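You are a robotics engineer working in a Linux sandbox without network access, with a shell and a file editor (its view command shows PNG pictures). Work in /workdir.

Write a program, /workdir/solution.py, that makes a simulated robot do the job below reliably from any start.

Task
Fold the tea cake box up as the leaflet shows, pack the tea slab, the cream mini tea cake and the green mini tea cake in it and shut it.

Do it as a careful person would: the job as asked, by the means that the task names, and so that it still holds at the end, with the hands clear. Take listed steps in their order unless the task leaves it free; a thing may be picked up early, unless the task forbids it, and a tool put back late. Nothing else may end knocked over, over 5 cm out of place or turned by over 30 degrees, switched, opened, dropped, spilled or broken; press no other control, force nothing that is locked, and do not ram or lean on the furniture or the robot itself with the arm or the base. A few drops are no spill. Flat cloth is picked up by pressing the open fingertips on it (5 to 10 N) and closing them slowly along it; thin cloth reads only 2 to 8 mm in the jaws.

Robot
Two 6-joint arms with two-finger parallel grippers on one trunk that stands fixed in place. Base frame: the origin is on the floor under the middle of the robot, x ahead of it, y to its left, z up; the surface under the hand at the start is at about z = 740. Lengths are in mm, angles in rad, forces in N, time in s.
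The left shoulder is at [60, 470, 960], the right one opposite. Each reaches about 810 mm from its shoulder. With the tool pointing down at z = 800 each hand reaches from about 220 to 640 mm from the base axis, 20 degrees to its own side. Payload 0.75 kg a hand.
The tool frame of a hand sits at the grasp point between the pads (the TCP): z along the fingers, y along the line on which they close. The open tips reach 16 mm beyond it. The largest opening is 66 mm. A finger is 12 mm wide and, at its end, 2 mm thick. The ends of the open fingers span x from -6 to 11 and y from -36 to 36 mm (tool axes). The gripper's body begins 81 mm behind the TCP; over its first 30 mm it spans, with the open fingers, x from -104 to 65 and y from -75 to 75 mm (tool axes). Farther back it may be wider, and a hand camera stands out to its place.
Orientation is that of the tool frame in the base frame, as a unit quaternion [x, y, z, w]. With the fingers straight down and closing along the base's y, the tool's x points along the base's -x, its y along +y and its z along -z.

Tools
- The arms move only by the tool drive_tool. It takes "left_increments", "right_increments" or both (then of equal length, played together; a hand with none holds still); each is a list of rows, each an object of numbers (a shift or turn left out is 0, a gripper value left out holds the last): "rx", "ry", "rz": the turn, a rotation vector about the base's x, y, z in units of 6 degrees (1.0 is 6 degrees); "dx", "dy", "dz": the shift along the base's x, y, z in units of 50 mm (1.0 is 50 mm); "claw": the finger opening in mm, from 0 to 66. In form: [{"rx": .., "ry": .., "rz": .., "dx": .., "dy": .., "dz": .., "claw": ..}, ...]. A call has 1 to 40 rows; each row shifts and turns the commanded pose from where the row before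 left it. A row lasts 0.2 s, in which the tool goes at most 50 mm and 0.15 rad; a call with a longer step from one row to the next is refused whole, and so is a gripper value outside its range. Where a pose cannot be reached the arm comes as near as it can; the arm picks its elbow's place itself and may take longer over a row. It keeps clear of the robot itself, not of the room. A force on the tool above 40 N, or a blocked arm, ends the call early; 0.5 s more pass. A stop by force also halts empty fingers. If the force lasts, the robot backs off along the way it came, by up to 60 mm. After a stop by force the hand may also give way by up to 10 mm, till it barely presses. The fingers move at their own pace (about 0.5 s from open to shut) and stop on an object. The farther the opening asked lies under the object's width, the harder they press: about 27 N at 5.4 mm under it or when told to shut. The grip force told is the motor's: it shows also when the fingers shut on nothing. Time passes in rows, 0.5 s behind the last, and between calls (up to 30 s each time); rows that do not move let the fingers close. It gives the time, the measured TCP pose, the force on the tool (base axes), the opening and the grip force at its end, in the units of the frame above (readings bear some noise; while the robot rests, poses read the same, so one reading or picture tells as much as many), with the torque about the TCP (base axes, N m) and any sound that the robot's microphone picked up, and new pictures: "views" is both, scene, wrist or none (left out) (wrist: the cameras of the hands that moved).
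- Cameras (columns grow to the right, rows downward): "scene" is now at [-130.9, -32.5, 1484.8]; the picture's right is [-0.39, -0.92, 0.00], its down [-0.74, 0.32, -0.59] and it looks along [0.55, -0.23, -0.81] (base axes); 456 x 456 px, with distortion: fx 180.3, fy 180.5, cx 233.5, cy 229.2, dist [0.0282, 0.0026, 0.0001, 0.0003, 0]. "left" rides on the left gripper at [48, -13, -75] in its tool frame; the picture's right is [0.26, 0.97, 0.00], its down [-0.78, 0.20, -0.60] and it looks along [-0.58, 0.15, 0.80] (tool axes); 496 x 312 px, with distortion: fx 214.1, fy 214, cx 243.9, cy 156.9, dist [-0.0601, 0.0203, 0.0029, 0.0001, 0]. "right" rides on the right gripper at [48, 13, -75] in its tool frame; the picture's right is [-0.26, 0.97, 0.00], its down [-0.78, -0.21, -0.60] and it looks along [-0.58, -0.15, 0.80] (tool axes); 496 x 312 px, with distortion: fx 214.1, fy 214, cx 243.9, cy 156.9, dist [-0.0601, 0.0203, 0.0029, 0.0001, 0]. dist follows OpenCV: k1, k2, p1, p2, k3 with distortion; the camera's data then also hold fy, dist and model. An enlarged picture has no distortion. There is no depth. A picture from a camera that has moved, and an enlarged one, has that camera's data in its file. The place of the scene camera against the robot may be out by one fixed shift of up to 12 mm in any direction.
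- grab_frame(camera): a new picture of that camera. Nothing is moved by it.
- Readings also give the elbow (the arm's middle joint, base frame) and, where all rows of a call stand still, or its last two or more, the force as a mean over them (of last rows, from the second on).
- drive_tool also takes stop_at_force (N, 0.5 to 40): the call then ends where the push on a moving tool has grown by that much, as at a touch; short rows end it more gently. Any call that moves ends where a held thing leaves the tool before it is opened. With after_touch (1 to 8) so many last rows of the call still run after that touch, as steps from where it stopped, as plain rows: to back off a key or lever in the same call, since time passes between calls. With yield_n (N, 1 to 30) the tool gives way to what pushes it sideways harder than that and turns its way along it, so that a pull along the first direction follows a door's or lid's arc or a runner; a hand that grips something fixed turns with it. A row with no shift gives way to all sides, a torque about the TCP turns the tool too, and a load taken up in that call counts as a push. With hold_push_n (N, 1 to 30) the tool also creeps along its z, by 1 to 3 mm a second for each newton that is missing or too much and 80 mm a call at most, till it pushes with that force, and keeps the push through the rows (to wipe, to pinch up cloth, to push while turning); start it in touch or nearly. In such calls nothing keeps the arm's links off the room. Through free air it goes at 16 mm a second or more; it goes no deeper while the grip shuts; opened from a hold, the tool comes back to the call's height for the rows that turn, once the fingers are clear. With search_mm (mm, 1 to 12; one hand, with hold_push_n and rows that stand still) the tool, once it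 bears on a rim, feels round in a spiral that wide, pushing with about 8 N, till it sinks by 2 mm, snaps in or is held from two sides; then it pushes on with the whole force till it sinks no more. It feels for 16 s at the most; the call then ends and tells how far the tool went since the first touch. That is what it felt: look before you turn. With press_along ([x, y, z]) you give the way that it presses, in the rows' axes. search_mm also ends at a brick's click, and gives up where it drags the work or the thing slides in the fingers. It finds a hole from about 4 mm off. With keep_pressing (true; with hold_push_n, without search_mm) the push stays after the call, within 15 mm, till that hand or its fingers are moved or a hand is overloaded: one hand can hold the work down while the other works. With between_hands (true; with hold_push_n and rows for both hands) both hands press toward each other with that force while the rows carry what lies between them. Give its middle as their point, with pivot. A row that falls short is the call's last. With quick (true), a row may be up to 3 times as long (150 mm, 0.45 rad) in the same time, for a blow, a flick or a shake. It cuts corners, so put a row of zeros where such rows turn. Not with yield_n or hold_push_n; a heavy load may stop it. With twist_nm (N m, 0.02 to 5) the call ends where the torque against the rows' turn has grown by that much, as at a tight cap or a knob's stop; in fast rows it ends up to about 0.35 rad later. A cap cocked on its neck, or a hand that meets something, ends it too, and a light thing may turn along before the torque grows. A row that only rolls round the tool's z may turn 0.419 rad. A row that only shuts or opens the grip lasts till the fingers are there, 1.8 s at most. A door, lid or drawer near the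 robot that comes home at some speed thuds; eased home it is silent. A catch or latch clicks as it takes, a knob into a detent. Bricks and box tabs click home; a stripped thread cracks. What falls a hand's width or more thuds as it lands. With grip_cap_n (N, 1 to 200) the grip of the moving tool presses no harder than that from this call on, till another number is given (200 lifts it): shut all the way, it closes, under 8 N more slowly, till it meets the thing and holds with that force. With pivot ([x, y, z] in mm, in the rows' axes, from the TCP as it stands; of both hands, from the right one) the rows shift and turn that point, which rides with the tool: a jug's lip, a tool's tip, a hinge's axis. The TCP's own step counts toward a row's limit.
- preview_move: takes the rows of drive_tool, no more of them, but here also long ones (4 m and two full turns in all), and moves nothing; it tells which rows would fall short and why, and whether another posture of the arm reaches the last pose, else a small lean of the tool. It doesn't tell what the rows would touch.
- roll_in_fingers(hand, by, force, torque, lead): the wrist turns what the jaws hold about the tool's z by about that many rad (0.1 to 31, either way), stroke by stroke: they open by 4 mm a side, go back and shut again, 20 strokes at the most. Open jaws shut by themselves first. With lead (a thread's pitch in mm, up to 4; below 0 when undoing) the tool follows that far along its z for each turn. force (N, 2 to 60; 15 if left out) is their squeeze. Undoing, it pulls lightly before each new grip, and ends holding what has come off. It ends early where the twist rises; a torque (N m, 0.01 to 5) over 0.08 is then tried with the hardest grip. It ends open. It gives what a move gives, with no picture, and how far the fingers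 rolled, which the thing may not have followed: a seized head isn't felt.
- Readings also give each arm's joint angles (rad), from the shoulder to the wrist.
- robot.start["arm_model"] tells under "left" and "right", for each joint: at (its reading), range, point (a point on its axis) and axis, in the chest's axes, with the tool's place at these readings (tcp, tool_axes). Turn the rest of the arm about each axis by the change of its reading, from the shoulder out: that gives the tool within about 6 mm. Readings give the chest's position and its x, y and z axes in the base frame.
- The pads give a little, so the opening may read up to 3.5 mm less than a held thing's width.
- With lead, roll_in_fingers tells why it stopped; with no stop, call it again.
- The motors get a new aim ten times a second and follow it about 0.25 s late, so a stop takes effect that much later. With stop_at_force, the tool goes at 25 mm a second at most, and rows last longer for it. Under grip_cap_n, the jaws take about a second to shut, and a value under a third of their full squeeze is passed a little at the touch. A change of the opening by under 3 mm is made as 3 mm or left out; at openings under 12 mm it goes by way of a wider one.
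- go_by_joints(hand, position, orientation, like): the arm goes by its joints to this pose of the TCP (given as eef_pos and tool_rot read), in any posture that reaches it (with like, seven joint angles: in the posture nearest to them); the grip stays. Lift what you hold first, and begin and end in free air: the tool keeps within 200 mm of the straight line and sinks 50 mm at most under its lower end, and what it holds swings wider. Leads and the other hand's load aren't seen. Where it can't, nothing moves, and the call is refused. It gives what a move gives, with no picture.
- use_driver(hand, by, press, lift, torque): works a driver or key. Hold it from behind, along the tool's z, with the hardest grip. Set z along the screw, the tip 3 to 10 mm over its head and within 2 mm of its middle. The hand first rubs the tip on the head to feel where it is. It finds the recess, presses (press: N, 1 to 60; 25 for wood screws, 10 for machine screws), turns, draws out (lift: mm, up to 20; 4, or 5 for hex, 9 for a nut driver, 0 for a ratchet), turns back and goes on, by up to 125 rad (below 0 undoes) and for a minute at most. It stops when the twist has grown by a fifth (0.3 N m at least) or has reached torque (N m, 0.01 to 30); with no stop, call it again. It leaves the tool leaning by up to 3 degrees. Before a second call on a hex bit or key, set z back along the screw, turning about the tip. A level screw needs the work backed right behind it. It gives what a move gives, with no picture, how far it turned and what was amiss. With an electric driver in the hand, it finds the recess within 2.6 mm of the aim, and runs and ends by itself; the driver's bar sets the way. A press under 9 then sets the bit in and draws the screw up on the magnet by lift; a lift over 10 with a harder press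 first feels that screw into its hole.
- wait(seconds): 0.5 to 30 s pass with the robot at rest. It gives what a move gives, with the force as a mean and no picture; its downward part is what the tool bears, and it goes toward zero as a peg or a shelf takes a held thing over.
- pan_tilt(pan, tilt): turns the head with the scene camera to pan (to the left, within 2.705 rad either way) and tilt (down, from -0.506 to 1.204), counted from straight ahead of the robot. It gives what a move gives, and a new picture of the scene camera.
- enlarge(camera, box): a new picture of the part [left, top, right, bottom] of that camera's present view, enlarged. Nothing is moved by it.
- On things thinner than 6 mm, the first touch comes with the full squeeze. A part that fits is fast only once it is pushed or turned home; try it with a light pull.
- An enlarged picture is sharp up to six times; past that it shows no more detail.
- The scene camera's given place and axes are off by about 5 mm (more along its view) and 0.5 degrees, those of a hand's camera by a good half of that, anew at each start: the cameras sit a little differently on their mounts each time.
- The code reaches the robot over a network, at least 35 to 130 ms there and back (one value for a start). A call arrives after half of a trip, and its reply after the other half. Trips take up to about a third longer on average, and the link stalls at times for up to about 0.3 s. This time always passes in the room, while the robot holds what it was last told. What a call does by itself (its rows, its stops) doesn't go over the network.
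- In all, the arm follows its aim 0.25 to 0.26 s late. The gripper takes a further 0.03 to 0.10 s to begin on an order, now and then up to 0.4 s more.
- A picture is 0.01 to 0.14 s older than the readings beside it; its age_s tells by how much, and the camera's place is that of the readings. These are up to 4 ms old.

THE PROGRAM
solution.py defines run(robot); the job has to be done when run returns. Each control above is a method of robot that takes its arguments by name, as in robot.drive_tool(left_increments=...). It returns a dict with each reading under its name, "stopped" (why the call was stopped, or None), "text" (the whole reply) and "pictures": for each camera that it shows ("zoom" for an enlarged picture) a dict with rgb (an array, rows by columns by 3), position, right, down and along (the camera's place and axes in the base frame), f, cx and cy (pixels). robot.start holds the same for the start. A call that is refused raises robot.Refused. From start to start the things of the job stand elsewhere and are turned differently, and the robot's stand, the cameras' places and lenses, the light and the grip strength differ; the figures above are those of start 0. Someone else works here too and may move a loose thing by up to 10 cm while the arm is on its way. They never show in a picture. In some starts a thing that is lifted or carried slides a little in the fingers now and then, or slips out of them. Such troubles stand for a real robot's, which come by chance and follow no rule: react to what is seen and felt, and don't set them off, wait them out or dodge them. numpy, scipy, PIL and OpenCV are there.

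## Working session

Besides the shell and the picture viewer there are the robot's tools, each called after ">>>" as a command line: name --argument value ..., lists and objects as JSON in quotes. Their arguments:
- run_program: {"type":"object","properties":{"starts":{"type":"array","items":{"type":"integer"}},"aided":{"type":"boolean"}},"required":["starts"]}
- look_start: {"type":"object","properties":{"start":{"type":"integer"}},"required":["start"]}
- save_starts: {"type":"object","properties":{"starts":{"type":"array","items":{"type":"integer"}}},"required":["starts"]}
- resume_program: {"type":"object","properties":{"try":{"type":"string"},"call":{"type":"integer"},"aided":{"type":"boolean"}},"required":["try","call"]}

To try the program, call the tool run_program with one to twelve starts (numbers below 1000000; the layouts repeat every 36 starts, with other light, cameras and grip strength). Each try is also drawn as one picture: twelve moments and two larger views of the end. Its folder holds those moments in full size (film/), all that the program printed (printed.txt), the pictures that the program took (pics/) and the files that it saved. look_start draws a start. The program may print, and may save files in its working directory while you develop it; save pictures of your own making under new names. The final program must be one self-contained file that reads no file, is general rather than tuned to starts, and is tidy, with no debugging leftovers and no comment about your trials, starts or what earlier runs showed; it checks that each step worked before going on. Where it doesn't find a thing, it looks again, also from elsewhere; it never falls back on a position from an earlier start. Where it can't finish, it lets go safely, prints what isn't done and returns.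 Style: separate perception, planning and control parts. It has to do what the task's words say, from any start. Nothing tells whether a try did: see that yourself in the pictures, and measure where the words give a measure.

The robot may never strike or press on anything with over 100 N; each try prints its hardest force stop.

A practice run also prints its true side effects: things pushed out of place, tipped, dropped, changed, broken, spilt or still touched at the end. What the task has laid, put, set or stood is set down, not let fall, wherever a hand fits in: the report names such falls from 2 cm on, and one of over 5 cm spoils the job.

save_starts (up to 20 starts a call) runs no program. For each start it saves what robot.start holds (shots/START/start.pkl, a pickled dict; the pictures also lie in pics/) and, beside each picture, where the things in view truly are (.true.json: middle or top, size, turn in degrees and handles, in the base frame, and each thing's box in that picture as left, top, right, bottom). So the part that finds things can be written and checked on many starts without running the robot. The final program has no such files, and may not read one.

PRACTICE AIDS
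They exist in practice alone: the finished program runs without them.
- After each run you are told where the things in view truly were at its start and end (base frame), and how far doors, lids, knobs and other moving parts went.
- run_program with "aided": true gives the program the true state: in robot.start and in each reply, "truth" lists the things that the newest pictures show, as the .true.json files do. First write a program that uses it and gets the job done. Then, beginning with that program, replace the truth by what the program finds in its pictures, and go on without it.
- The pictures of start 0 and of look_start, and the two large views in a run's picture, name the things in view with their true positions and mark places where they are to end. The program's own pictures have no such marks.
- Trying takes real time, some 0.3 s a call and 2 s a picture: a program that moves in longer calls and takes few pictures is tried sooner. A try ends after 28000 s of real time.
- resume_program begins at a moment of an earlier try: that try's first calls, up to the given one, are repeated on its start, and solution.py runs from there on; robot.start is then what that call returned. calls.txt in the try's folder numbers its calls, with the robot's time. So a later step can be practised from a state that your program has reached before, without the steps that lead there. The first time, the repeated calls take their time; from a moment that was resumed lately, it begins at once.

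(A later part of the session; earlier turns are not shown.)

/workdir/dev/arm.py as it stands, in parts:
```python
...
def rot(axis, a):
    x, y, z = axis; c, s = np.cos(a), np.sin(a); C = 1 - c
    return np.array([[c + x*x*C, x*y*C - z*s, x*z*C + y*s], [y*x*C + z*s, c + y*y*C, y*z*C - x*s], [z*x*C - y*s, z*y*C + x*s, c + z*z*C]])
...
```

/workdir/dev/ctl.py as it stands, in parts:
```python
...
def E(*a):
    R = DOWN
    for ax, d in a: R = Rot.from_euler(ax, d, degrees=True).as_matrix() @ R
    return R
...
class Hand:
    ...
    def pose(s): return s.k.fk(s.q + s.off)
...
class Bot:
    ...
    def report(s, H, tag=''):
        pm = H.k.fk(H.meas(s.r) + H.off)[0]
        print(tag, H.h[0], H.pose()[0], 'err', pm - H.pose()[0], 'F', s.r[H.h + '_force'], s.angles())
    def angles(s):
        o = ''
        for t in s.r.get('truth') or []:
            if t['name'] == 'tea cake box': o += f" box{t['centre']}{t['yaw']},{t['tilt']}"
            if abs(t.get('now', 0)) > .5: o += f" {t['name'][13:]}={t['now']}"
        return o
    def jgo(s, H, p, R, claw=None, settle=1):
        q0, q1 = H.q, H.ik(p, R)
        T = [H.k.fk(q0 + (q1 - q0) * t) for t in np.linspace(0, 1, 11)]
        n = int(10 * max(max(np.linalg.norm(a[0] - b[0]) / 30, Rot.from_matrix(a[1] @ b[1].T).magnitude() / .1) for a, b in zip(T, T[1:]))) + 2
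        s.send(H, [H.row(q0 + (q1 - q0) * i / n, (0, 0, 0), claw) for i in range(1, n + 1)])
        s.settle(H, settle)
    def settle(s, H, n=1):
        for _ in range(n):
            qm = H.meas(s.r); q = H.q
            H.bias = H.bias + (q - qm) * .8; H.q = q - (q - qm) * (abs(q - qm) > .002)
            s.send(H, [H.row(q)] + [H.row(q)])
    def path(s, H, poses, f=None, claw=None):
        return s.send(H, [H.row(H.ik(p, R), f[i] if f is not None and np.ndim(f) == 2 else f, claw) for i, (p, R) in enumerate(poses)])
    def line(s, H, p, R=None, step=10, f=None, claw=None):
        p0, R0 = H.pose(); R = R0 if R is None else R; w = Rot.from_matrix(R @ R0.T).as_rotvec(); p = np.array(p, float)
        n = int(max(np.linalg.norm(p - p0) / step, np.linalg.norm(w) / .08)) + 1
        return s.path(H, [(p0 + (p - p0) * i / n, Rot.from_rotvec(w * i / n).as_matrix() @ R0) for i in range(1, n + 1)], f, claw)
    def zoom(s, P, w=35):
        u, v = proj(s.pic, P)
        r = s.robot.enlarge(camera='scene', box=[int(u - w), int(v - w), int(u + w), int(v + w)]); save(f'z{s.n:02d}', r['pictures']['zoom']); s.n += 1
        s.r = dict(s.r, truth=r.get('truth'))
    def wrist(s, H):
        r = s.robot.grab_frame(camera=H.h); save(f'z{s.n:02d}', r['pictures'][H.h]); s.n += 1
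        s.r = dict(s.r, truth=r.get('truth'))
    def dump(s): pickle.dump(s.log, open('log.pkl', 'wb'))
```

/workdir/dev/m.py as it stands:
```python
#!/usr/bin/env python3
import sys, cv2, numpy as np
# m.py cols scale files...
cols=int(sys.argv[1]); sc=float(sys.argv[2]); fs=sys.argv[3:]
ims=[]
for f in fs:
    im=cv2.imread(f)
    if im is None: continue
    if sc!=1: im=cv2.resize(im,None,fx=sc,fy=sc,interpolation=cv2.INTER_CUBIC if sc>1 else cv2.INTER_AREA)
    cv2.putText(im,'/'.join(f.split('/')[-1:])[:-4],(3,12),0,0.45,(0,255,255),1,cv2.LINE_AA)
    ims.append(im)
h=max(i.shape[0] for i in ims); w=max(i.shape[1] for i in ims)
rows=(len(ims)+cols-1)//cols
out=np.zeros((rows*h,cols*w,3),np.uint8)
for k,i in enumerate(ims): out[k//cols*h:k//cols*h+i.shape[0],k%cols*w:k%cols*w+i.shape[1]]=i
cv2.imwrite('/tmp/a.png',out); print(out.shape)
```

>>> run_program --starts '[5]' --aided true

```text
start 5: the program ran to its end; ended at 137 s after 57 calls; force stops 0; side effects: cake box is still touched; picture: runs/012_start5/film.png
truly, at the start (base frame, mm): tea cake box middle [394.0, 104.0, 741.0], turned 177.0 degrees; tea slab middle [381.0, -268.0, 750.0], turned 155.0 degrees; tea cake box inside top [393.0, 102.0, 743.0], turned 177.0 degrees; mini tea cake middle [490.0, -294.0, 750.0], turned -36.0 degrees; mini tea cake middle [350.0, -437.0, 750.0], turned 154.0 degrees; tea cake box back wall middle [389.0, 12.0, 741.0], turned to -0.0 degrees (shut 90.0, open 0.0); tea cake box right back ear middle [268.0, 19.0, 741.0], turned to 0.0 degrees (shut 90.0, open 0.0); tea cake box right side middle [272.0, 110.0, 741.0], turned to 0.0 degrees (shut 90.0, open 0.0); tea cake box lid middle [385.0, -74.0, 741.0], turned to -0.0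 degrees (shut 90.0, open 0.0); tea cake box right lid wing middle [274.0, -71.0, 741.0], turned to 0.0 degrees (shut 90.0, open 0.0); tea cake box front wall middle [398.0, 196.0, 741.0], turned to -0.0 degrees (shut 90.0, open 0.0); tea cake box right front ear middle [277.0, 202.0, 741.0], turned to -0.0 degrees (shut 90.0, open 0.0); tea cake box left back ear middle [510.0, 7.0, 741.0], turned to 0.0 degrees (shut 90.0, open 0.0); tea cake box left side middle [515.0, 98.0, 741.0], turned to 0.0 degrees (shut 90.0, open 0.0); tea cake box wall top middle [400.0, 224.0, 741.0], turned to -0.0 degrees (shut 90.0, open 0.0); tea cake box left lid wing middle [495.0, -83.0, 741.0], turned to 0.0 degrees (shut 90.0, open 0.0)
truly, at the end (base frame, mm): tea cake box middle [418.0, 81.0, 741.0], turned 176.0 degrees; tea slab middle [381.0, -268.0, 750.0], turned 155.0 degrees; tea cake box inside top [418.0, 79.0, 743.0], turned 176.0 degrees; mini tea cake middle [490.0, -294.0, 750.0], turned -36.0 degrees; mini tea cake middle [350.0, -437.0, 750.0], turned 154.0 degrees; tea cake box inner wall middle [429.0, 228.0, 742.0], turned to 0.1 degrees (shut 90.0, open 0.0); tea cake box wall top middle [427.0, 201.0, 742.0], turned to -0.1 degrees (shut 90.0, open 0.0); tea cake box front wall middle [425.0, 172.0, 742.0], turned to 0.0 degrees (shut 90.0, open 0.0); tea cake box back wall middle [411.0, -11.0, 742.0], turned to 0.2 degrees (shut 90.0, open 0.0); tea cake box right front ear middle [304.0, 182.0, 742.0], turned to 0.6 degrees (shut 90.0, open 0.0); tea cake box right side middle [297.0, 90.0, 742.0], turned to 0.2 degrees (shut 90.0, open 0.0); tea cake box left side middle [539.0, 72.0, 742.0], turned to 0.6 degrees (shut 90.0, open 0.0); tea cake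 box right back ear middle [290.0, -1.0, 742.0], turned to 0.1 degrees (shut 90.0, open 0.0); tea cake box left back ear middle [532.0, -19.0, 742.0], turned to 0.1 degrees (shut 90.0, open 0.0); tea cake box lid middle [405.0, -97.0, 742.0], turned to -0.2 degrees (shut 90.0, open 0.0); tea cake box left front ear middle [546.0, 164.0, 742.0], turned to 0.7 degrees (shut 90.0, open 0.0)
truly, parts that move: tea cake box back wall turns from 90 (shut) to 0 (open) degrees: -0 at the start, -0 to 0.2 on the way, 0.2 at the end; tea cake box right back ear turns from 90 (shut) to 0 (open) degrees: 0 at the start, 0 to 0.1 on the way, 0.1 at the end; tea cake box right side turns from 90 (shut) to 0 (open) degrees: 0 at the start, 0 to 0.2 on the way, 0.2 at the end; tea cake box lid turns from 90 (shut) to 0 (open) degrees: -0 at the start, -0.2 to -0 on the way, -0.2 at the end; tea cake box right lid wing turns from 90 (shut) to 0 (open) degrees: 0 at the start, 0 to 0 on the way, 0 at the end; tea cake box front wall turns from 90 (shut) to 0 (open) degrees: -0 at the start, -0 to 5.1 on the way, 0 at the end; tea cake box right front ear turns from 90 (shut) to 0 (open) degrees: -0 at the start, -0 to 0.6 on the way, 0.6 at the end; tea cake box left back ear turns from 90 (shut) to 0 (open) degrees: 0 at the start, 0 to 0.1 on the way, 0.1 at the end
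err [5.4 5.8 0.2] F [-3.9, 7.7, 8.0]  box[409.0, 91.0, 741.0]177.0,0
at 45 l [401.  194.9 806.3] err [-3.1  0.7 -3.5] F [-0.5, 0.8, -2.7]  box[409.0, 91.0, 741.0]177.0,0
released l [405.6 282.6 781.2] err [-2.4 -1.2 -0.1] F [4.6, -1.7, -3.9]  box[409.0, 92.0, 741.0]177.0,0
in l [401.6 206.  782.1] err [15.7 34.4 -1.4] F [-12.5, 27.7, 18.0]  box[418.0, 82.0, 741.0]176.0,0 left side=0.6 right front ear=0.6 left front ear=0.7
at 70 l [400.2 179.9 816.6] err [ 0.2 -1.6 -0.1] F [1.3, 0.7, -3.7]  box[420.0, 78.0, 741.0]176.0,0 front wall=1.0 wall top=-1.0 inner wall=-1.1 right front ear=0.6 left side=0.6 left front ear=0.7
released l [405.6 282.6 781.2] err [-2.4 -0.3 -0. ] F [3.6, -0.6, -3.4]  box[419.0, 78.0, 741.0]176.0,0 left side=0.6 right front ear=0.6 left front ear=0.7
in l [401.6 206.  782.1] err [4.7 6.  0.2] F [-3.4, 2.7, 2.8]  box[419.0, 79.0, 741.0]176.0,0 right front ear=0.6 left side=0.6 left front ear=0.7
at 95 l [399.3 162.  819.6] err [-0.1 -1.1 -2. ] F [-4.4, 2.4, 2.9]  box[419.0, 79.0, 741.0]176.0,0 right front ear=0.6 left side=0.6 left front ear=0.7
released l [405.6 282.6 781.2] err [-1.4 -1.9  0.3] F [3.0, -0.8, -3.1]  box[419.0, 79.0, 741.0]176.0,0 left side=0.6 right front ear=0.6 left front ear=0.7
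 box[419.0, 80.0, 741.0]176.0,0 left side=0.6 right front ear=0.6 left front ear=0.7
at 110 l [399.6 168.9 792.1] err [-1.1 -1.1 -0.7] F [-4.1, 2.7, 2.8]  box[419.0, 80.0, 741.0]176.0,0 right front ear=0.6 left side=0.6 left front ear=0.7
released l [402. 215. 778.] err [-2.4 -0.3 -0.3] F [1.2, -1.3, 1.1]  box[419.0, 80.0, 741.0]176.0,0 right front ear=0.6 left side=0.6 left front ear=0.7
at 125 l [399.1 159.  787.3] err [-1.1 -0.  -1. ] F [-3.7, 3.2, 2.6]  box[419.0, 80.0, 741.0]176.0,0 right front ear=0.6 left side=0.6 left front ear=0.7
released l [402. 215. 778.] err [-3.1 -0.6 -0.7] F [1.1, -1.5, 1.2]  box[418.0, 80.0, 741.0]176.0,0 right front ear=0.6 left side=0.6 left front ear=0.7
at 140 l [398.7 150.7 780.2] err [-1.4  0.2 -1.7] F [-4.0, 3.3, 2.9]  box[418.0, 80.0, 741.0]176.0,0 right front ear=0.6 left side=0.6 left front ear=0.7
released l [402. 215. 778.] err [-3.2 -0.6 -0.1] F [1.2, -0.8, 1.4]  box[418.0, 80.0, 741.0]176.0,0 right front ear=0.6 left side=0.6 left front ear=0.7
 box[418.0, 81.0, 741.0]176.0,0 right front ear=0.6 left side=0.6 left front ear=0.7
 box[418.0, 81.0, 741.0]176.0,0 right front ear=0.6 left side=0.6 left front ear=0.7
 box[418.0, 81.0, 741.0]176.0,0 right front ear=0.6 left side=0.6 left front ear=0.7
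```

```bash
cd /workdir/runs/012_start5; head -13 printed.txt | cut -c1-190; /workdir/dev/m.py 3 0.8 z0[0-2].png; head -22 calls.txt | tr '\n' ';'
```

```text
 r [391.4  60.  760.6] err [1.1 1.  0.5] F [-1.9, -6.1, 21.1]  box[395.0, 106.0, 741.0]177.0,0
down l [404.3 257.5 762.3] err [-0.4 -0.4  0.6] F [-5.8, 4.5, 7.0]  box[395.0, 106.0, 741.0]177.0,0
in l [403.7 247.5 762.3] err [1.3 1.9 0.6] F [-6.7, 9.7, 7.6]  box[395.0, 106.0, 741.0]177.0,0
lift l [403.7 247.1 766.3] err [ 1.4  2.1 -1.1] F [0.0, 6.8, -4.1]  box[395.0, 106.0, 741.0]177.0,0 front wall=1.2
lift l [403.7 246.7 770.3] err [ 1.2  2.2 -0.3] F [-0.2, 8.4, -3.7]  box[395.0, 106.0, 741.0]177.0,0 inner wall=0.9 wall top=1.2 front wall=3.0
lift l [403.7 246.3 774.3] err [ 1.5  2.3 -1. ] F [-0.4, 7.4, -4.2]  box[395.0, 106.0, 741.0]177.0,0 inner wall=1.7 wall top=2.1 front wall=3.9
lift l [403.7 245.9 778.3] err [ 1.6  2.1 -1.2] F [-0.3, 6.5, -4.0]  box[395.0, 106.0, 741.0]177.0,0 inner wall=2.8 wall top=3.3 front wall=5.1
off l [404.7 265.5 778.3] err [ 0.  -1.6  1.8] F [5.0, -3.0, -2.5]  box[395.0, 106.0, 741.0]177.0,0 inner wall=1.0 wall top=0.9
down l [405.6 282.6 777.2] err [0.2 0.7 2.2] F [-5.6, 4.6, 9.9]  box[395.0, 106.0, 741.0]177.0,0 inner wall=1.0 wall top=0.9
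under l [404.  252.6 777.2] err [ 8.6 15.7  2.2] F [-7.2, 15.7, 12.3]  box[395.0, 106.0, 741.0]177.0,0 inner wall=0.8 wall top=0.8
under l [402.4 222.7 779.2] err [19.8 34.8 -0.1] F [-7.8, 25.8, 16.0]  box[404.0, 96.0, 741.0]177.0,0 front wall=0.6
released l [405.6 282.6 781.2] err [-2.  -0.9 -0.3] F [3.2, 0.0, -3.8]  box[404.0, 95.0, 741.0]178.0,0
in l [401.6 206.  782.1] err [5.4 5.8 0.2] F [-3.9, 7.7, 8.0]  box[409.0, 91.0, 741.0]177.0,0
(365, 1191, 3)
1 1.3 s pan_tilt;2 7.1 s drive_tool;3 8.1 s drive_tool;4 10.1 s drive_tool;5 10.9 s drive_tool;6 11.7 s drive_tool;7 14.4 s drive_tool;8 15.8 s drive_tool;9 16.8 s drive_tool;10 18.4 s drive_tool;11 18.4 s grab_frame;12 20.3 s drive_tool;13 21.1 s drive_tool;14 22.2 s drive_tool;15 23.4 s drive_tool;16 24.6 s drive_tool;17 25.8 s drive_tool;18 27.8 s drive_tool;19 30.3 s drive_tool;20 31.3 s drive_tool;21 32.9 s drive_tool;22 35.7 s drive_tool;
```

View /tmp/a.png

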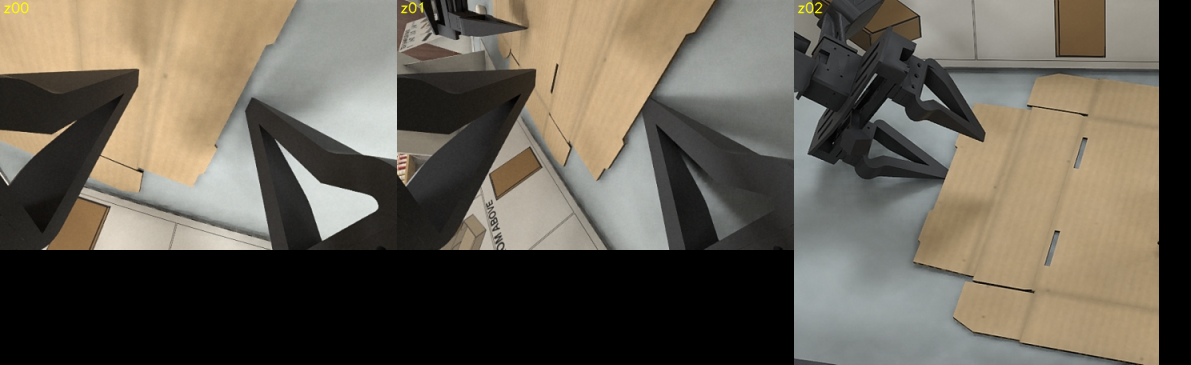

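```bash
cd /workdir; cat > dev/e5.py <<'EOF'
def run(robot):
    b = Bot(robot); L, R = b.L, b.R
    b.pic = robot.pan_tilt(pan=0.15, tilt=0.95)['pictures']['scene']
    c = np.array([394.5, 105.5, 740]); Rb = rot((0, 0, 1), np.radians(-3))
    W = lambda *p: c + Rb @ p
    Rh = Rb @ E(('z', 90), ('x', 42))
    tip = np.array([2.5, 0, 16])
    b.jgo(R, W(0, -45, 40) - Rh @ tip, Rh, claw=66, settle=1)
    b.line(R, W(0, -45, 7) - Rh @ tip, step=5)
    b.line(R, R.pose()[0], f=(0, 0, -8)); b.line(R, R.pose()[0], f=(0, 0, -16)); b.report(R)
    Rh = Rb @ E(('x', -12))
    tip = np.array([2.5, 32, 16])
    for x, y0, r, F in ((0, 172, 100, 4), (-120, 124, 61, 3)):
        b.jgo(L, W(x, y0 + 20, 70) - Rh @ tip, Rh, claw=66, settle=0)
        b.line(L, W(x, y0 + 13, 12) - Rh @ tip, step=15); b.settle(L, 1)
        b.line(L, W(x, y0 + 10, 0) - Rh @ tip, step=3, f=(0, 0, -1)); b.wrist(L)
        b.line(L, W(x, y0, 0) - Rh @ tip, step=2, f=(0, -2, -1)); b.line(L, W(x, y0, 0) - Rh @ tip, f=(0, -F, -1)); b.report(L, 'in')
        for a0 in range(0, 60, 10):
            A = np.radians(np.linspace(a0, a0 + 10, 6)[1:])
            b.path(L, [(W(x, y0 - r + r * np.cos(a), r * np.sin(a)) - Rh @ tip, Rh) for a in A], [(0, -F * np.cos(a), -F * np.sin(a)) for a in A]); b.report(L, f'arc {a0 + 10}')
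        b.zoom(W(0, 120, 20)); b.wrist(L)
        b.line(L, L.pose()[0] + [0, 0, 10], f=(0, 0, 0)); b.line(L, L.pose()[0] + [0, 70, 10]); b.report(L, 'off'); b.wrist(L)
        b.r = robot.wait(seconds=5); print(b.angles())
    b.zoom(W(0, 120, 20))
    b.dump()
EOF
cat dev/arm.py dev/ctl.py dev/e5.py > solution.py
```

```text
(no output)
```

>>> run_program --starts '[5]' --aided true

```text
start 5: the program ran to its end; ended at 67 s after 45 calls; force stops 0; side effects: cake box is still touched; picture: runs/013_start5/film.png
truly, at the start (base frame, mm): tea cake box middle [394.0, 104.0, 741.0], turned 177.0 degrees; tea slab middle [381.0, -268.0, 750.0], turned 155.0 degrees; tea cake box inside top [393.0, 102.0, 743.0], turned 177.0 degrees; mini tea cake middle [490.0, -294.0, 750.0], turned -36.0 degrees; mini tea cake middle [350.0, -437.0, 750.0], turned 154.0 degrees; tea cake box back wall middle [389.0, 12.0, 741.0], turned to -0.0 degrees (shut 90.0, open 0.0); tea cake box right back ear middle [268.0, 19.0, 741.0], turned to 0.0 degrees (shut 90.0, open 0.0); tea cake box right side middle [272.0, 110.0, 741.0], turned to 0.0 degrees (shut 90.0, open 0.0); tea cake box lid middle [385.0, -74.0, 741.0], turned to -0.0 degrees (shut 90.0, open 0.0); tea cake box right lid wing middle [274.0, -71.0, 741.0], turned to 0.0 degrees (shut 90.0, open 0.0); tea cake box front wall middle [398.0, 196.0, 741.0], turned to -0.0 degrees (shut 90.0, open 0.0); tea cake box right front ear middle [277.0, 202.0, 741.0], turned to -0.0 degrees (shut 90.0, open 0.0); tea cake box left back ear middle [510.0, 7.0, 741.0], turned to 0.0 degrees (shut 90.0, open 0.0); tea cake box left side middle [515.0, 98.0, 741.0], turned to 0.0 degrees (shut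 90.0, open 0.0); tea cake box wall top middle [400.0, 224.0, 741.0], turned to -0.0 degrees (shut 90.0, open 0.0); tea cake box left lid wing middle [495.0, -83.0, 741.0], turned to 0.0 degrees (shut 90.0, open 0.0)
truly, at the end (base frame, mm): tea cake box middle [395.0, 106.0, 741.0], turned 178.0 degrees; tea slab middle [381.0, -268.0, 750.0], turned 155.0 degrees; tea cake box inside top [394.0, 104.0, 743.0], turned 178.0 degrees; mini tea cake middle [490.0, -294.0, 750.0], turned -36.0 degrees; mini tea cake middle [350.0, -437.0, 750.0], turned 154.0 degrees; tea cake box back wall middle [391.0, 14.0, 741.0], turned to 0.1 degrees (shut 90.0, open 0.0); tea cake box right front ear middle [277.0, 200.0, 755.0], turned to 27.1 degrees (shut 90.0, open 0.0); tea cake box right back ear middle [269.0, 20.0, 742.0], turned to 0.1 degrees (shut 90.0, open 0.0); tea cake box lid middle [387.0, -72.0, 742.0], turned to -0.1 degrees (shut 90.0, open 0.0); tea cake box left back ear middle [512.0, 10.0, 742.0], turned to 0.1 degrees (shut 90.0, open 0.0); tea cake box right side middle [273.0, 111.0, 742.0], turned to 0.0 degrees (shut 90.0, open 0.0); tea cake box left side middle [516.0, 101.0, 742.0], turned to 0.1 degrees (shut 90.0, open 0.0); tea cake box front wall middle [398.0, 198.0, 742.0], turned to -0.0 degrees (shut 90.0, open 0.0); tea cake box inner wall middle [401.0, 254.0, 742.0], turned to 0.2 degrees (shut 90.0, open 0.0); tea cake box wall top middle [399.0, 226.0, 742.0], turned to 0.1 degrees (shut 90.0, open 0.0); tea cake box right lid wing middle [277.0, -70.0, 742.0], turned to -0.0 degrees (shut 90.0, open 0.0)
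truly, parts that move: tea cake box back wall turns from 90 (shut) to 0 (open) degrees: -0 at the start, -0 to 0.1 on the way, 0.1 at the end; tea cake box right back ear turns from 90 (shut) to 0 (open) degrees: 0 at the start, 0 to 0.1 on the way, 0.1 at the end; tea cake box right side turns from 90 (shut) to 0 (open) degrees: 0 at the start, 0 to 0.1 on the way, 0 at the end; tea cake box lid turns from 90 (shut) to 0 (open) degrees: -0 at the start, -0.1 to -0 on the way, -0.1 at the end; tea cake box right lid wing turns from 90 (shut) to 0 (open) degrees: 0 at the start, 0 to 0 on the way, -0 at the end; tea cake box front wall turns from 90 (shut) to 0 (open) degrees: -0 at the start, -0 to 10.9 on the way, -0 at the end; tea cake box right front ear turns from 90 (shut) to 0 (open) degrees: -0 at the start, -0 to 60.9 on the way, 27.1 at the end; tea cake box left back ear turns from 90 (shut) to 0 (open) degrees: 0 at the start, 0 to 0.1 on the way, 0.1 at the end
 r [391.7  51.7 760.6] err [0.8 1.  0.4] F [-3.4, -7.9, 22.2]  box[394.0, 106.0, 741.0]177.0,0
in l [404.5 249.2 762.3] err [2.  2.7 0.4] F [-4.7, 10.0, 10.5]  box[394.0, 106.0, 741.0]177.0,0
arc 10 l [404.5 247.7 779.7] err [ 1.1  0.4 -1.4] F [-0.4, 5.0, -3.5]  box[394.0, 106.0, 741.0]177.0,0 inner wall=2.6 wall top=3.1 front wall=5.5
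arc 20 l [404.2 243.2 796.5] err [ 1.3  1.3 -2.3] F [1.3, 4.0, -3.5]  box[394.0, 106.0, 741.0]177.0,0 inner wall=6.2 wall top=7.1 front wall=10.9
arc 30 l [403.8 235.8 812.3] err [-3.1 -7.4 -1.1] F [-0.2, 1.9, -2.7]  box[394.0, 106.0, 741.0]177.0,0
arc 40 l [403.3 225.8 826.6] err [-2.8 -6.9 -2.1] F [-0.9, 0.9, -3.3]  box[394.0, 106.0, 741.0]177.0,0
arc 50 l [402.7 213.5 838.9] err [-2.8 -5.3 -2.3] F [-1.1, 2.2, -4.0]  box[394.0, 106.0, 741.0]177.0,0
arc 60 l [401.9 199.3 848.9] err [-2.6 -3.8 -3.4] F [-1.8, 2.2, -2.7]  box[394.0, 106.0, 741.0]177.0,0
off l [401.9 269.3 868.9] err [ 2.2 -1.3  0.4] F [5.9, -3.3, -1.6]  box[394.0, 106.0, 741.0]177.0,0
 box[395.0, 106.0, 741.0]177.0,0
in l [282.2 207.5 762.3] err [2.2 1.8 0.7] F [-1.9, 9.1, 11.9]  box[395.0, 106.0, 741.0]177.0,0
arc 10 l [282.1 206.6 772.9] err [ 1.3 -0.8 -0.5] F [-0.3, 3.7, -4.5]  box[395.0, 106.0, 741.0]178.0,0 right front ear=8.7
arc 20 l [282.  203.9 783.2] err [ 1.4 -0.5  0.7] F [-0.3, 5.1, -3.6]  box[395.0, 106.0, 741.0]178.0,0 right front ear=20.0
arc 30 l [281.8 199.4 792.8] err [ 1.6 -0.4  1. ] F [-0.5, 4.6, -1.7]  box[395.0, 106.0, 741.0]178.0,0 right front ear=30.5
arc 40 l [281.4 193.3 801.5] err [2.  0.4 0.1] F [-1.6, 5.4, -1.3]  box[395.0, 106.0, 741.0]178.0,0 right front ear=39.8
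arc 50 l [281.  185.8 809. ] err [2.1 0.3 0.5] F [-0.9, 3.5, -0.8]  box[395.0, 106.0, 741.0]178.0,0 right front ear=50.4
arc 60 l [280.6 177.1 815.1] err [2.4 0.2 0.8] F [0.0, 4.5, 0.0]  box[395.0, 106.0, 741.0]178.0,0 right front ear=60.8
off l [280.6 247.1 835.1] err [ 1.9 -1.2  2.6] F [4.3, -3.1, -2.8]  box[395.0, 106.0, 741.0]178.0,0 right front ear=27.1
 box[395.0, 106.0, 741.0]178.0,0 right front ear=27.1
```

```bash
cd /workdir; ls; ls dev runs; cat dev/arm.py dev/ctl.py
```

```text
dev
pics
runs
shots
solution.py
start0
dev:
arm.py
base.py
cam.py
ctl.py
e1.py
e2.py
e3.py
e4.py
e5.py
fit0.py
m.py

runs:
002_start5
003_start5
004_start5
005_start5
006_start5
007_start5
008_start5
009_start5
010_start5
011_start5
012_start5
013_start5
import numpy as np
from scipy.spatial.transform import Rotation as Rot
def rot(axis, a):
    x, y, z = axis; c, s = np.cos(a), np.sin(a); C = 1 - c
    return np.array([[c + x*x*C, x*y*C - z*s, x*z*C + y*s], [y*x*C + z*s, c + y*y*C, y*z*C - x*s], [z*x*C - y*s, z*y*C + x*s, c + z*z*C]])
USED = [0, 1, 3, 4, 5, 6]
RANGE = np.array([[-3.054, 3.054], [-1.815, 1.2217], [0.035, 3.1067], [-3.054, 3.054], [-1.8326, 2.199], [-3.054, 3.054]])
class Arm:
    def __init__(s, h):
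        g = 1 if h == 'left' else -1; s.g = g
        s.pt = np.array([[60, 470*g, 960], [60, 470*g, 960], [119.55, 470*g, 1260], [119.55, 470*g, 1460], [119.55, 470*g, 1560], [119.55, 470*g, 1665.]])
        s.ax = np.array([[0, 0, -g], [0, 1, 0], [0, 1, 0], [0, 0, -g], [0, 1, 0], [0, 0, -g]], float)
        s.p0 = np.array([119.55, 470*g, 1759.7]); s.range = RANGE
    def fk(s, q, jac=False):
        R = np.eye(3); t = np.zeros(3); P = []; Z = []
        for i in range(6):
            P.append(R @ s.pt[i] + t); Z.append(R @ s.ax[i])
            r = rot(s.ax[i], q[i]); t = t + R @ (s.pt[i] - r @ s.pt[i]); R = R @ r
        p = R @ s.p0 + t
        if not jac: return p, R
        P = np.array(P); Z = np.array(Z)
        return p, R, np.vstack([np.cross(Z, p - P).T, Z.T]), P
    def ik(s, p, R, q=None):
        w = p - R[:, 2] * 199.7 - s.pt[0]
        q1 = -s.g * np.arctan2(w[1], w[0]); r = np.hypot(w[0], w[1]); d = np.linalg.norm(w)
        L1 = np.hypot(59.55, 300); off = np.arctan2(59.55, 300)
        c = (d*d - L1*L1 - 9e4) / (600 * L1)
        e = np.arccos(np.clip(c, -1, 1))
        q2 = np.arctan2(r, w[2]) - np.arctan2(300*np.sin(e), L1 + 300*np.cos(e)) - off; q3 = e + off
        M = (rot(s.ax[0], q1) @ rot(s.ax[1], q2 + q3)).T @ R
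        a = np.arctan2(M[1, 2], M[0, 2]); b = np.arccos(np.clip(M[2, 2], -1, 1)); cc = np.arctan2(M[2, 1], -M[2, 0])
        c1 = np.array([q1, q2, q3, -s.g*a, b, -s.g*cc]); c2 = np.array([q1, q2, q3, -s.g*a + np.pi, -b, -s.g*cc + np.pi])
        c2 = (c2 + np.pi) % (2*np.pi) - np.pi
        best = c1 if q is None or abs(c1 - q).sum() <= abs(c2 - q).sum() else c2
        return best, max(0, d - L1 - 300)
import cv2, json, pickle
def save(name, pic):
    cv2.imwrite(name + '.png', cv2.cvtColor(pic['rgb'], cv2.COLOR_RGB2BGR))
    json.dump({k: (v.tolist() if hasattr(v, 'tolist') else v) for k, v in pic.items() if k != 'rgb'}, open(name + '.json', 'w'))
def proj(pic, P):
    d = np.array(P) - pic['position']
    x, y, z = d @ pic['right'], d @ pic['down'], d @ pic['along']
    return pic['cx'] + pic['f'] * x / z, pic['cy'] + pic['f'] * y / z
np.set_printoptions(precision=1, suppress=True, linewidth=170)
DOWN = np.diag([-1., 1, -1])
def E(*a):
    R = DOWN
    for ax, d in a: R = Rot.from_euler(ax, d, degrees=True).as_matrix() @ R
    return R
DB = np.array([5.5, 11.5, 10, 4, 3.5, 5.5]) / 1000
KP = np.array([69, 230, 225, 70, 40, 10.])
class Hand:
    def __init__(s, h, r):
        s.h = h; s.k = Arm(h); s.off = np.zeros(6); s.sync(r); s.bias = np.zeros(6); s.claw = r[h + '_opening']
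    def meas(s, r):
        return s.k.ik(np.array(r[s.h + '_eef_pos']), Rot.from_quat(r[s.h + '_tool_rot']).as_matrix(), np.array(r[s.h + '_joint angles'])[USED])[0]
    def sync(s, r):
        s.q = s.meas(r); s.qs = s.q.copy(); s.lean = np.zeros(6); s.f = np.zeros(3); s.bias = np.zeros(6)
    def pose(s): return s.k.fk(s.q + s.off)
    def ik(s, p, R):
        q, short = s.k.ik(np.array(p, float), R, s.q + s.off)
        assert short == 0 and (q > RANGE[:, 0]).all() and (q < RANGE[:, 1]).all(), (s.h, p, q, short)
        return q - s.off
    def row(s, q, f=None, claw=None):
        if f is not None: s.f = np.array(f, float)
        s.lean = np.clip(s.lean + (q - s.q) / .002, -1, 1); s.q = q
        J = s.k.fk(q, True)[2]
        qs = q + s.bias + DB * s.lean + J[:3].T @ s.f / 1000 / KP
        p0, R0 = s.k.fk(s.qs); p1, R1 = s.k.fk(qs); s.qs = qs
        d = (p1 - p0) / 50; w = np.degrees(Rot.from_matrix(R1 @ R0.T).as_rotvec()) / 6
        row = dict(dx=d[0], dy=d[1], dz=d[2], rx=w[0], ry=w[1], rz=w[2])
        if claw is not None: row['claw'] = claw; s.claw = claw
        return row
class Bot:
    def __init__(s, robot):
        s.robot = robot; s.r = robot.start; s.L = Hand('left', s.r); s.R = Hand('right', s.r); s.log = []; s.n = 0; s.pic = s.r['pictures'].get('scene')
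    def send(s, H, rows, **kw):
        for i in range(0, len(rows), 40):
            s.r = r = s.robot.drive_tool(**{H.h + '_increments': rows[i:i + 40]}, **kw)
            bad = [v for k, v in r.items() if 'reach' in k or 'sound' in k]
            if r['stopped'] or bad: print('!!', r['stopped'], bad)
            if r['stopped'] or any('reach' in k for k in r): H.sync(r); break
        s.log.append(dict(h=H.h, q=H.q, qs=H.qs, qm=H.meas(r), lean=H.lean, f=H.f, r={k: v for k, v in r.items() if k != 'pictures'}))
        return r
    def report(s, H, tag=''):
        pm = H.k.fk(H.meas(s.r) + H.off)[0]
        print(tag, H.h[0], H.pose()[0], 'err', pm - H.pose()[0], 'F', s.r[H.h + '_force'], s.angles())
    def angles(s):
        o = ''
        for t in s.r.get('truth') or []:
            if t['name'] == 'tea cake box': o += f" box{t['centre']}{t['yaw']},{t['tilt']}"
            if abs(t.get('now', 0)) > .5: o += f" {t['name'][13:]}={t['now']}"
        return o
    def jgo(s, H, p, R, claw=None, settle=1):
        q0, q1 = H.q, H.ik(p, R)
        T = [H.k.fk(q0 + (q1 - q0) * t) for t in np.linspace(0, 1, 11)]
        n = int(10 * max(max(np.linalg.norm(a[0] - b[0]) / 30, Rot.from_matrix(a[1] @ b[1].T).magnitude() / .1) for a, b in zip(T, T[1:]))) + 2
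        s.send(H, [H.row(q0 + (q1 - q0) * i / n, (0, 0, 0), claw) for i in range(1, n + 1)])
        s.settle(H, settle)
    def settle(s, H, n=1):
        for _ in range(n):
            qm = H.meas(s.r); q = H.q
            H.bias = H.bias + (q - qm) * .8; H.q = q - (q - qm) * (abs(q - qm) > .002)
            s.send(H, [H.row(q)] + [H.row(q)])
    def path(s, H, poses, f=None, claw=None):
        return s.send(H, [H.row(H.ik(p, R), f[i] if f is not None and np.ndim(f) == 2 else f, claw) for i, (p, R) in enumerate(poses)])
    def line(s, H, p, R=None, step=10, f=None, claw=None):
        p0, R0 = H.pose(); R = R0 if R is None else R; w = Rot.from_matrix(R @ R0.T).as_rotvec(); p = np.array(p, float)
        n = int(max(np.linalg.norm(p - p0) / step, np.linalg.norm(w) / .08)) + 1
        return s.path(H, [(p0 + (p - p0) * i / n, Rot.from_rotvec(w * i / n).as_matrix() @ R0) for i in range(1, n + 1)], f, claw)
    def zoom(s, P, w=35):
        u, v = proj(s.pic, P)
        r = s.robot.enlarge(camera='scene', box=[int(u - w), int(v - w), int(u + w), int(v + w)]); save(f'z{s.n:02d}', r['pictures']['zoom']); s.n += 1
        s.r = dict(s.r, truth=r.get('truth'))
    def wrist(s, H):
        r = s.robot.grab_frame(camera=H.h); save(f'z{s.n:02d}', r['pictures'][H.h]); s.n += 1
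        s.r = dict(s.r, truth=r.get('truth'))
    def dump(s): pickle.dump(s.log, open('log.pkl', 'wb'))
```

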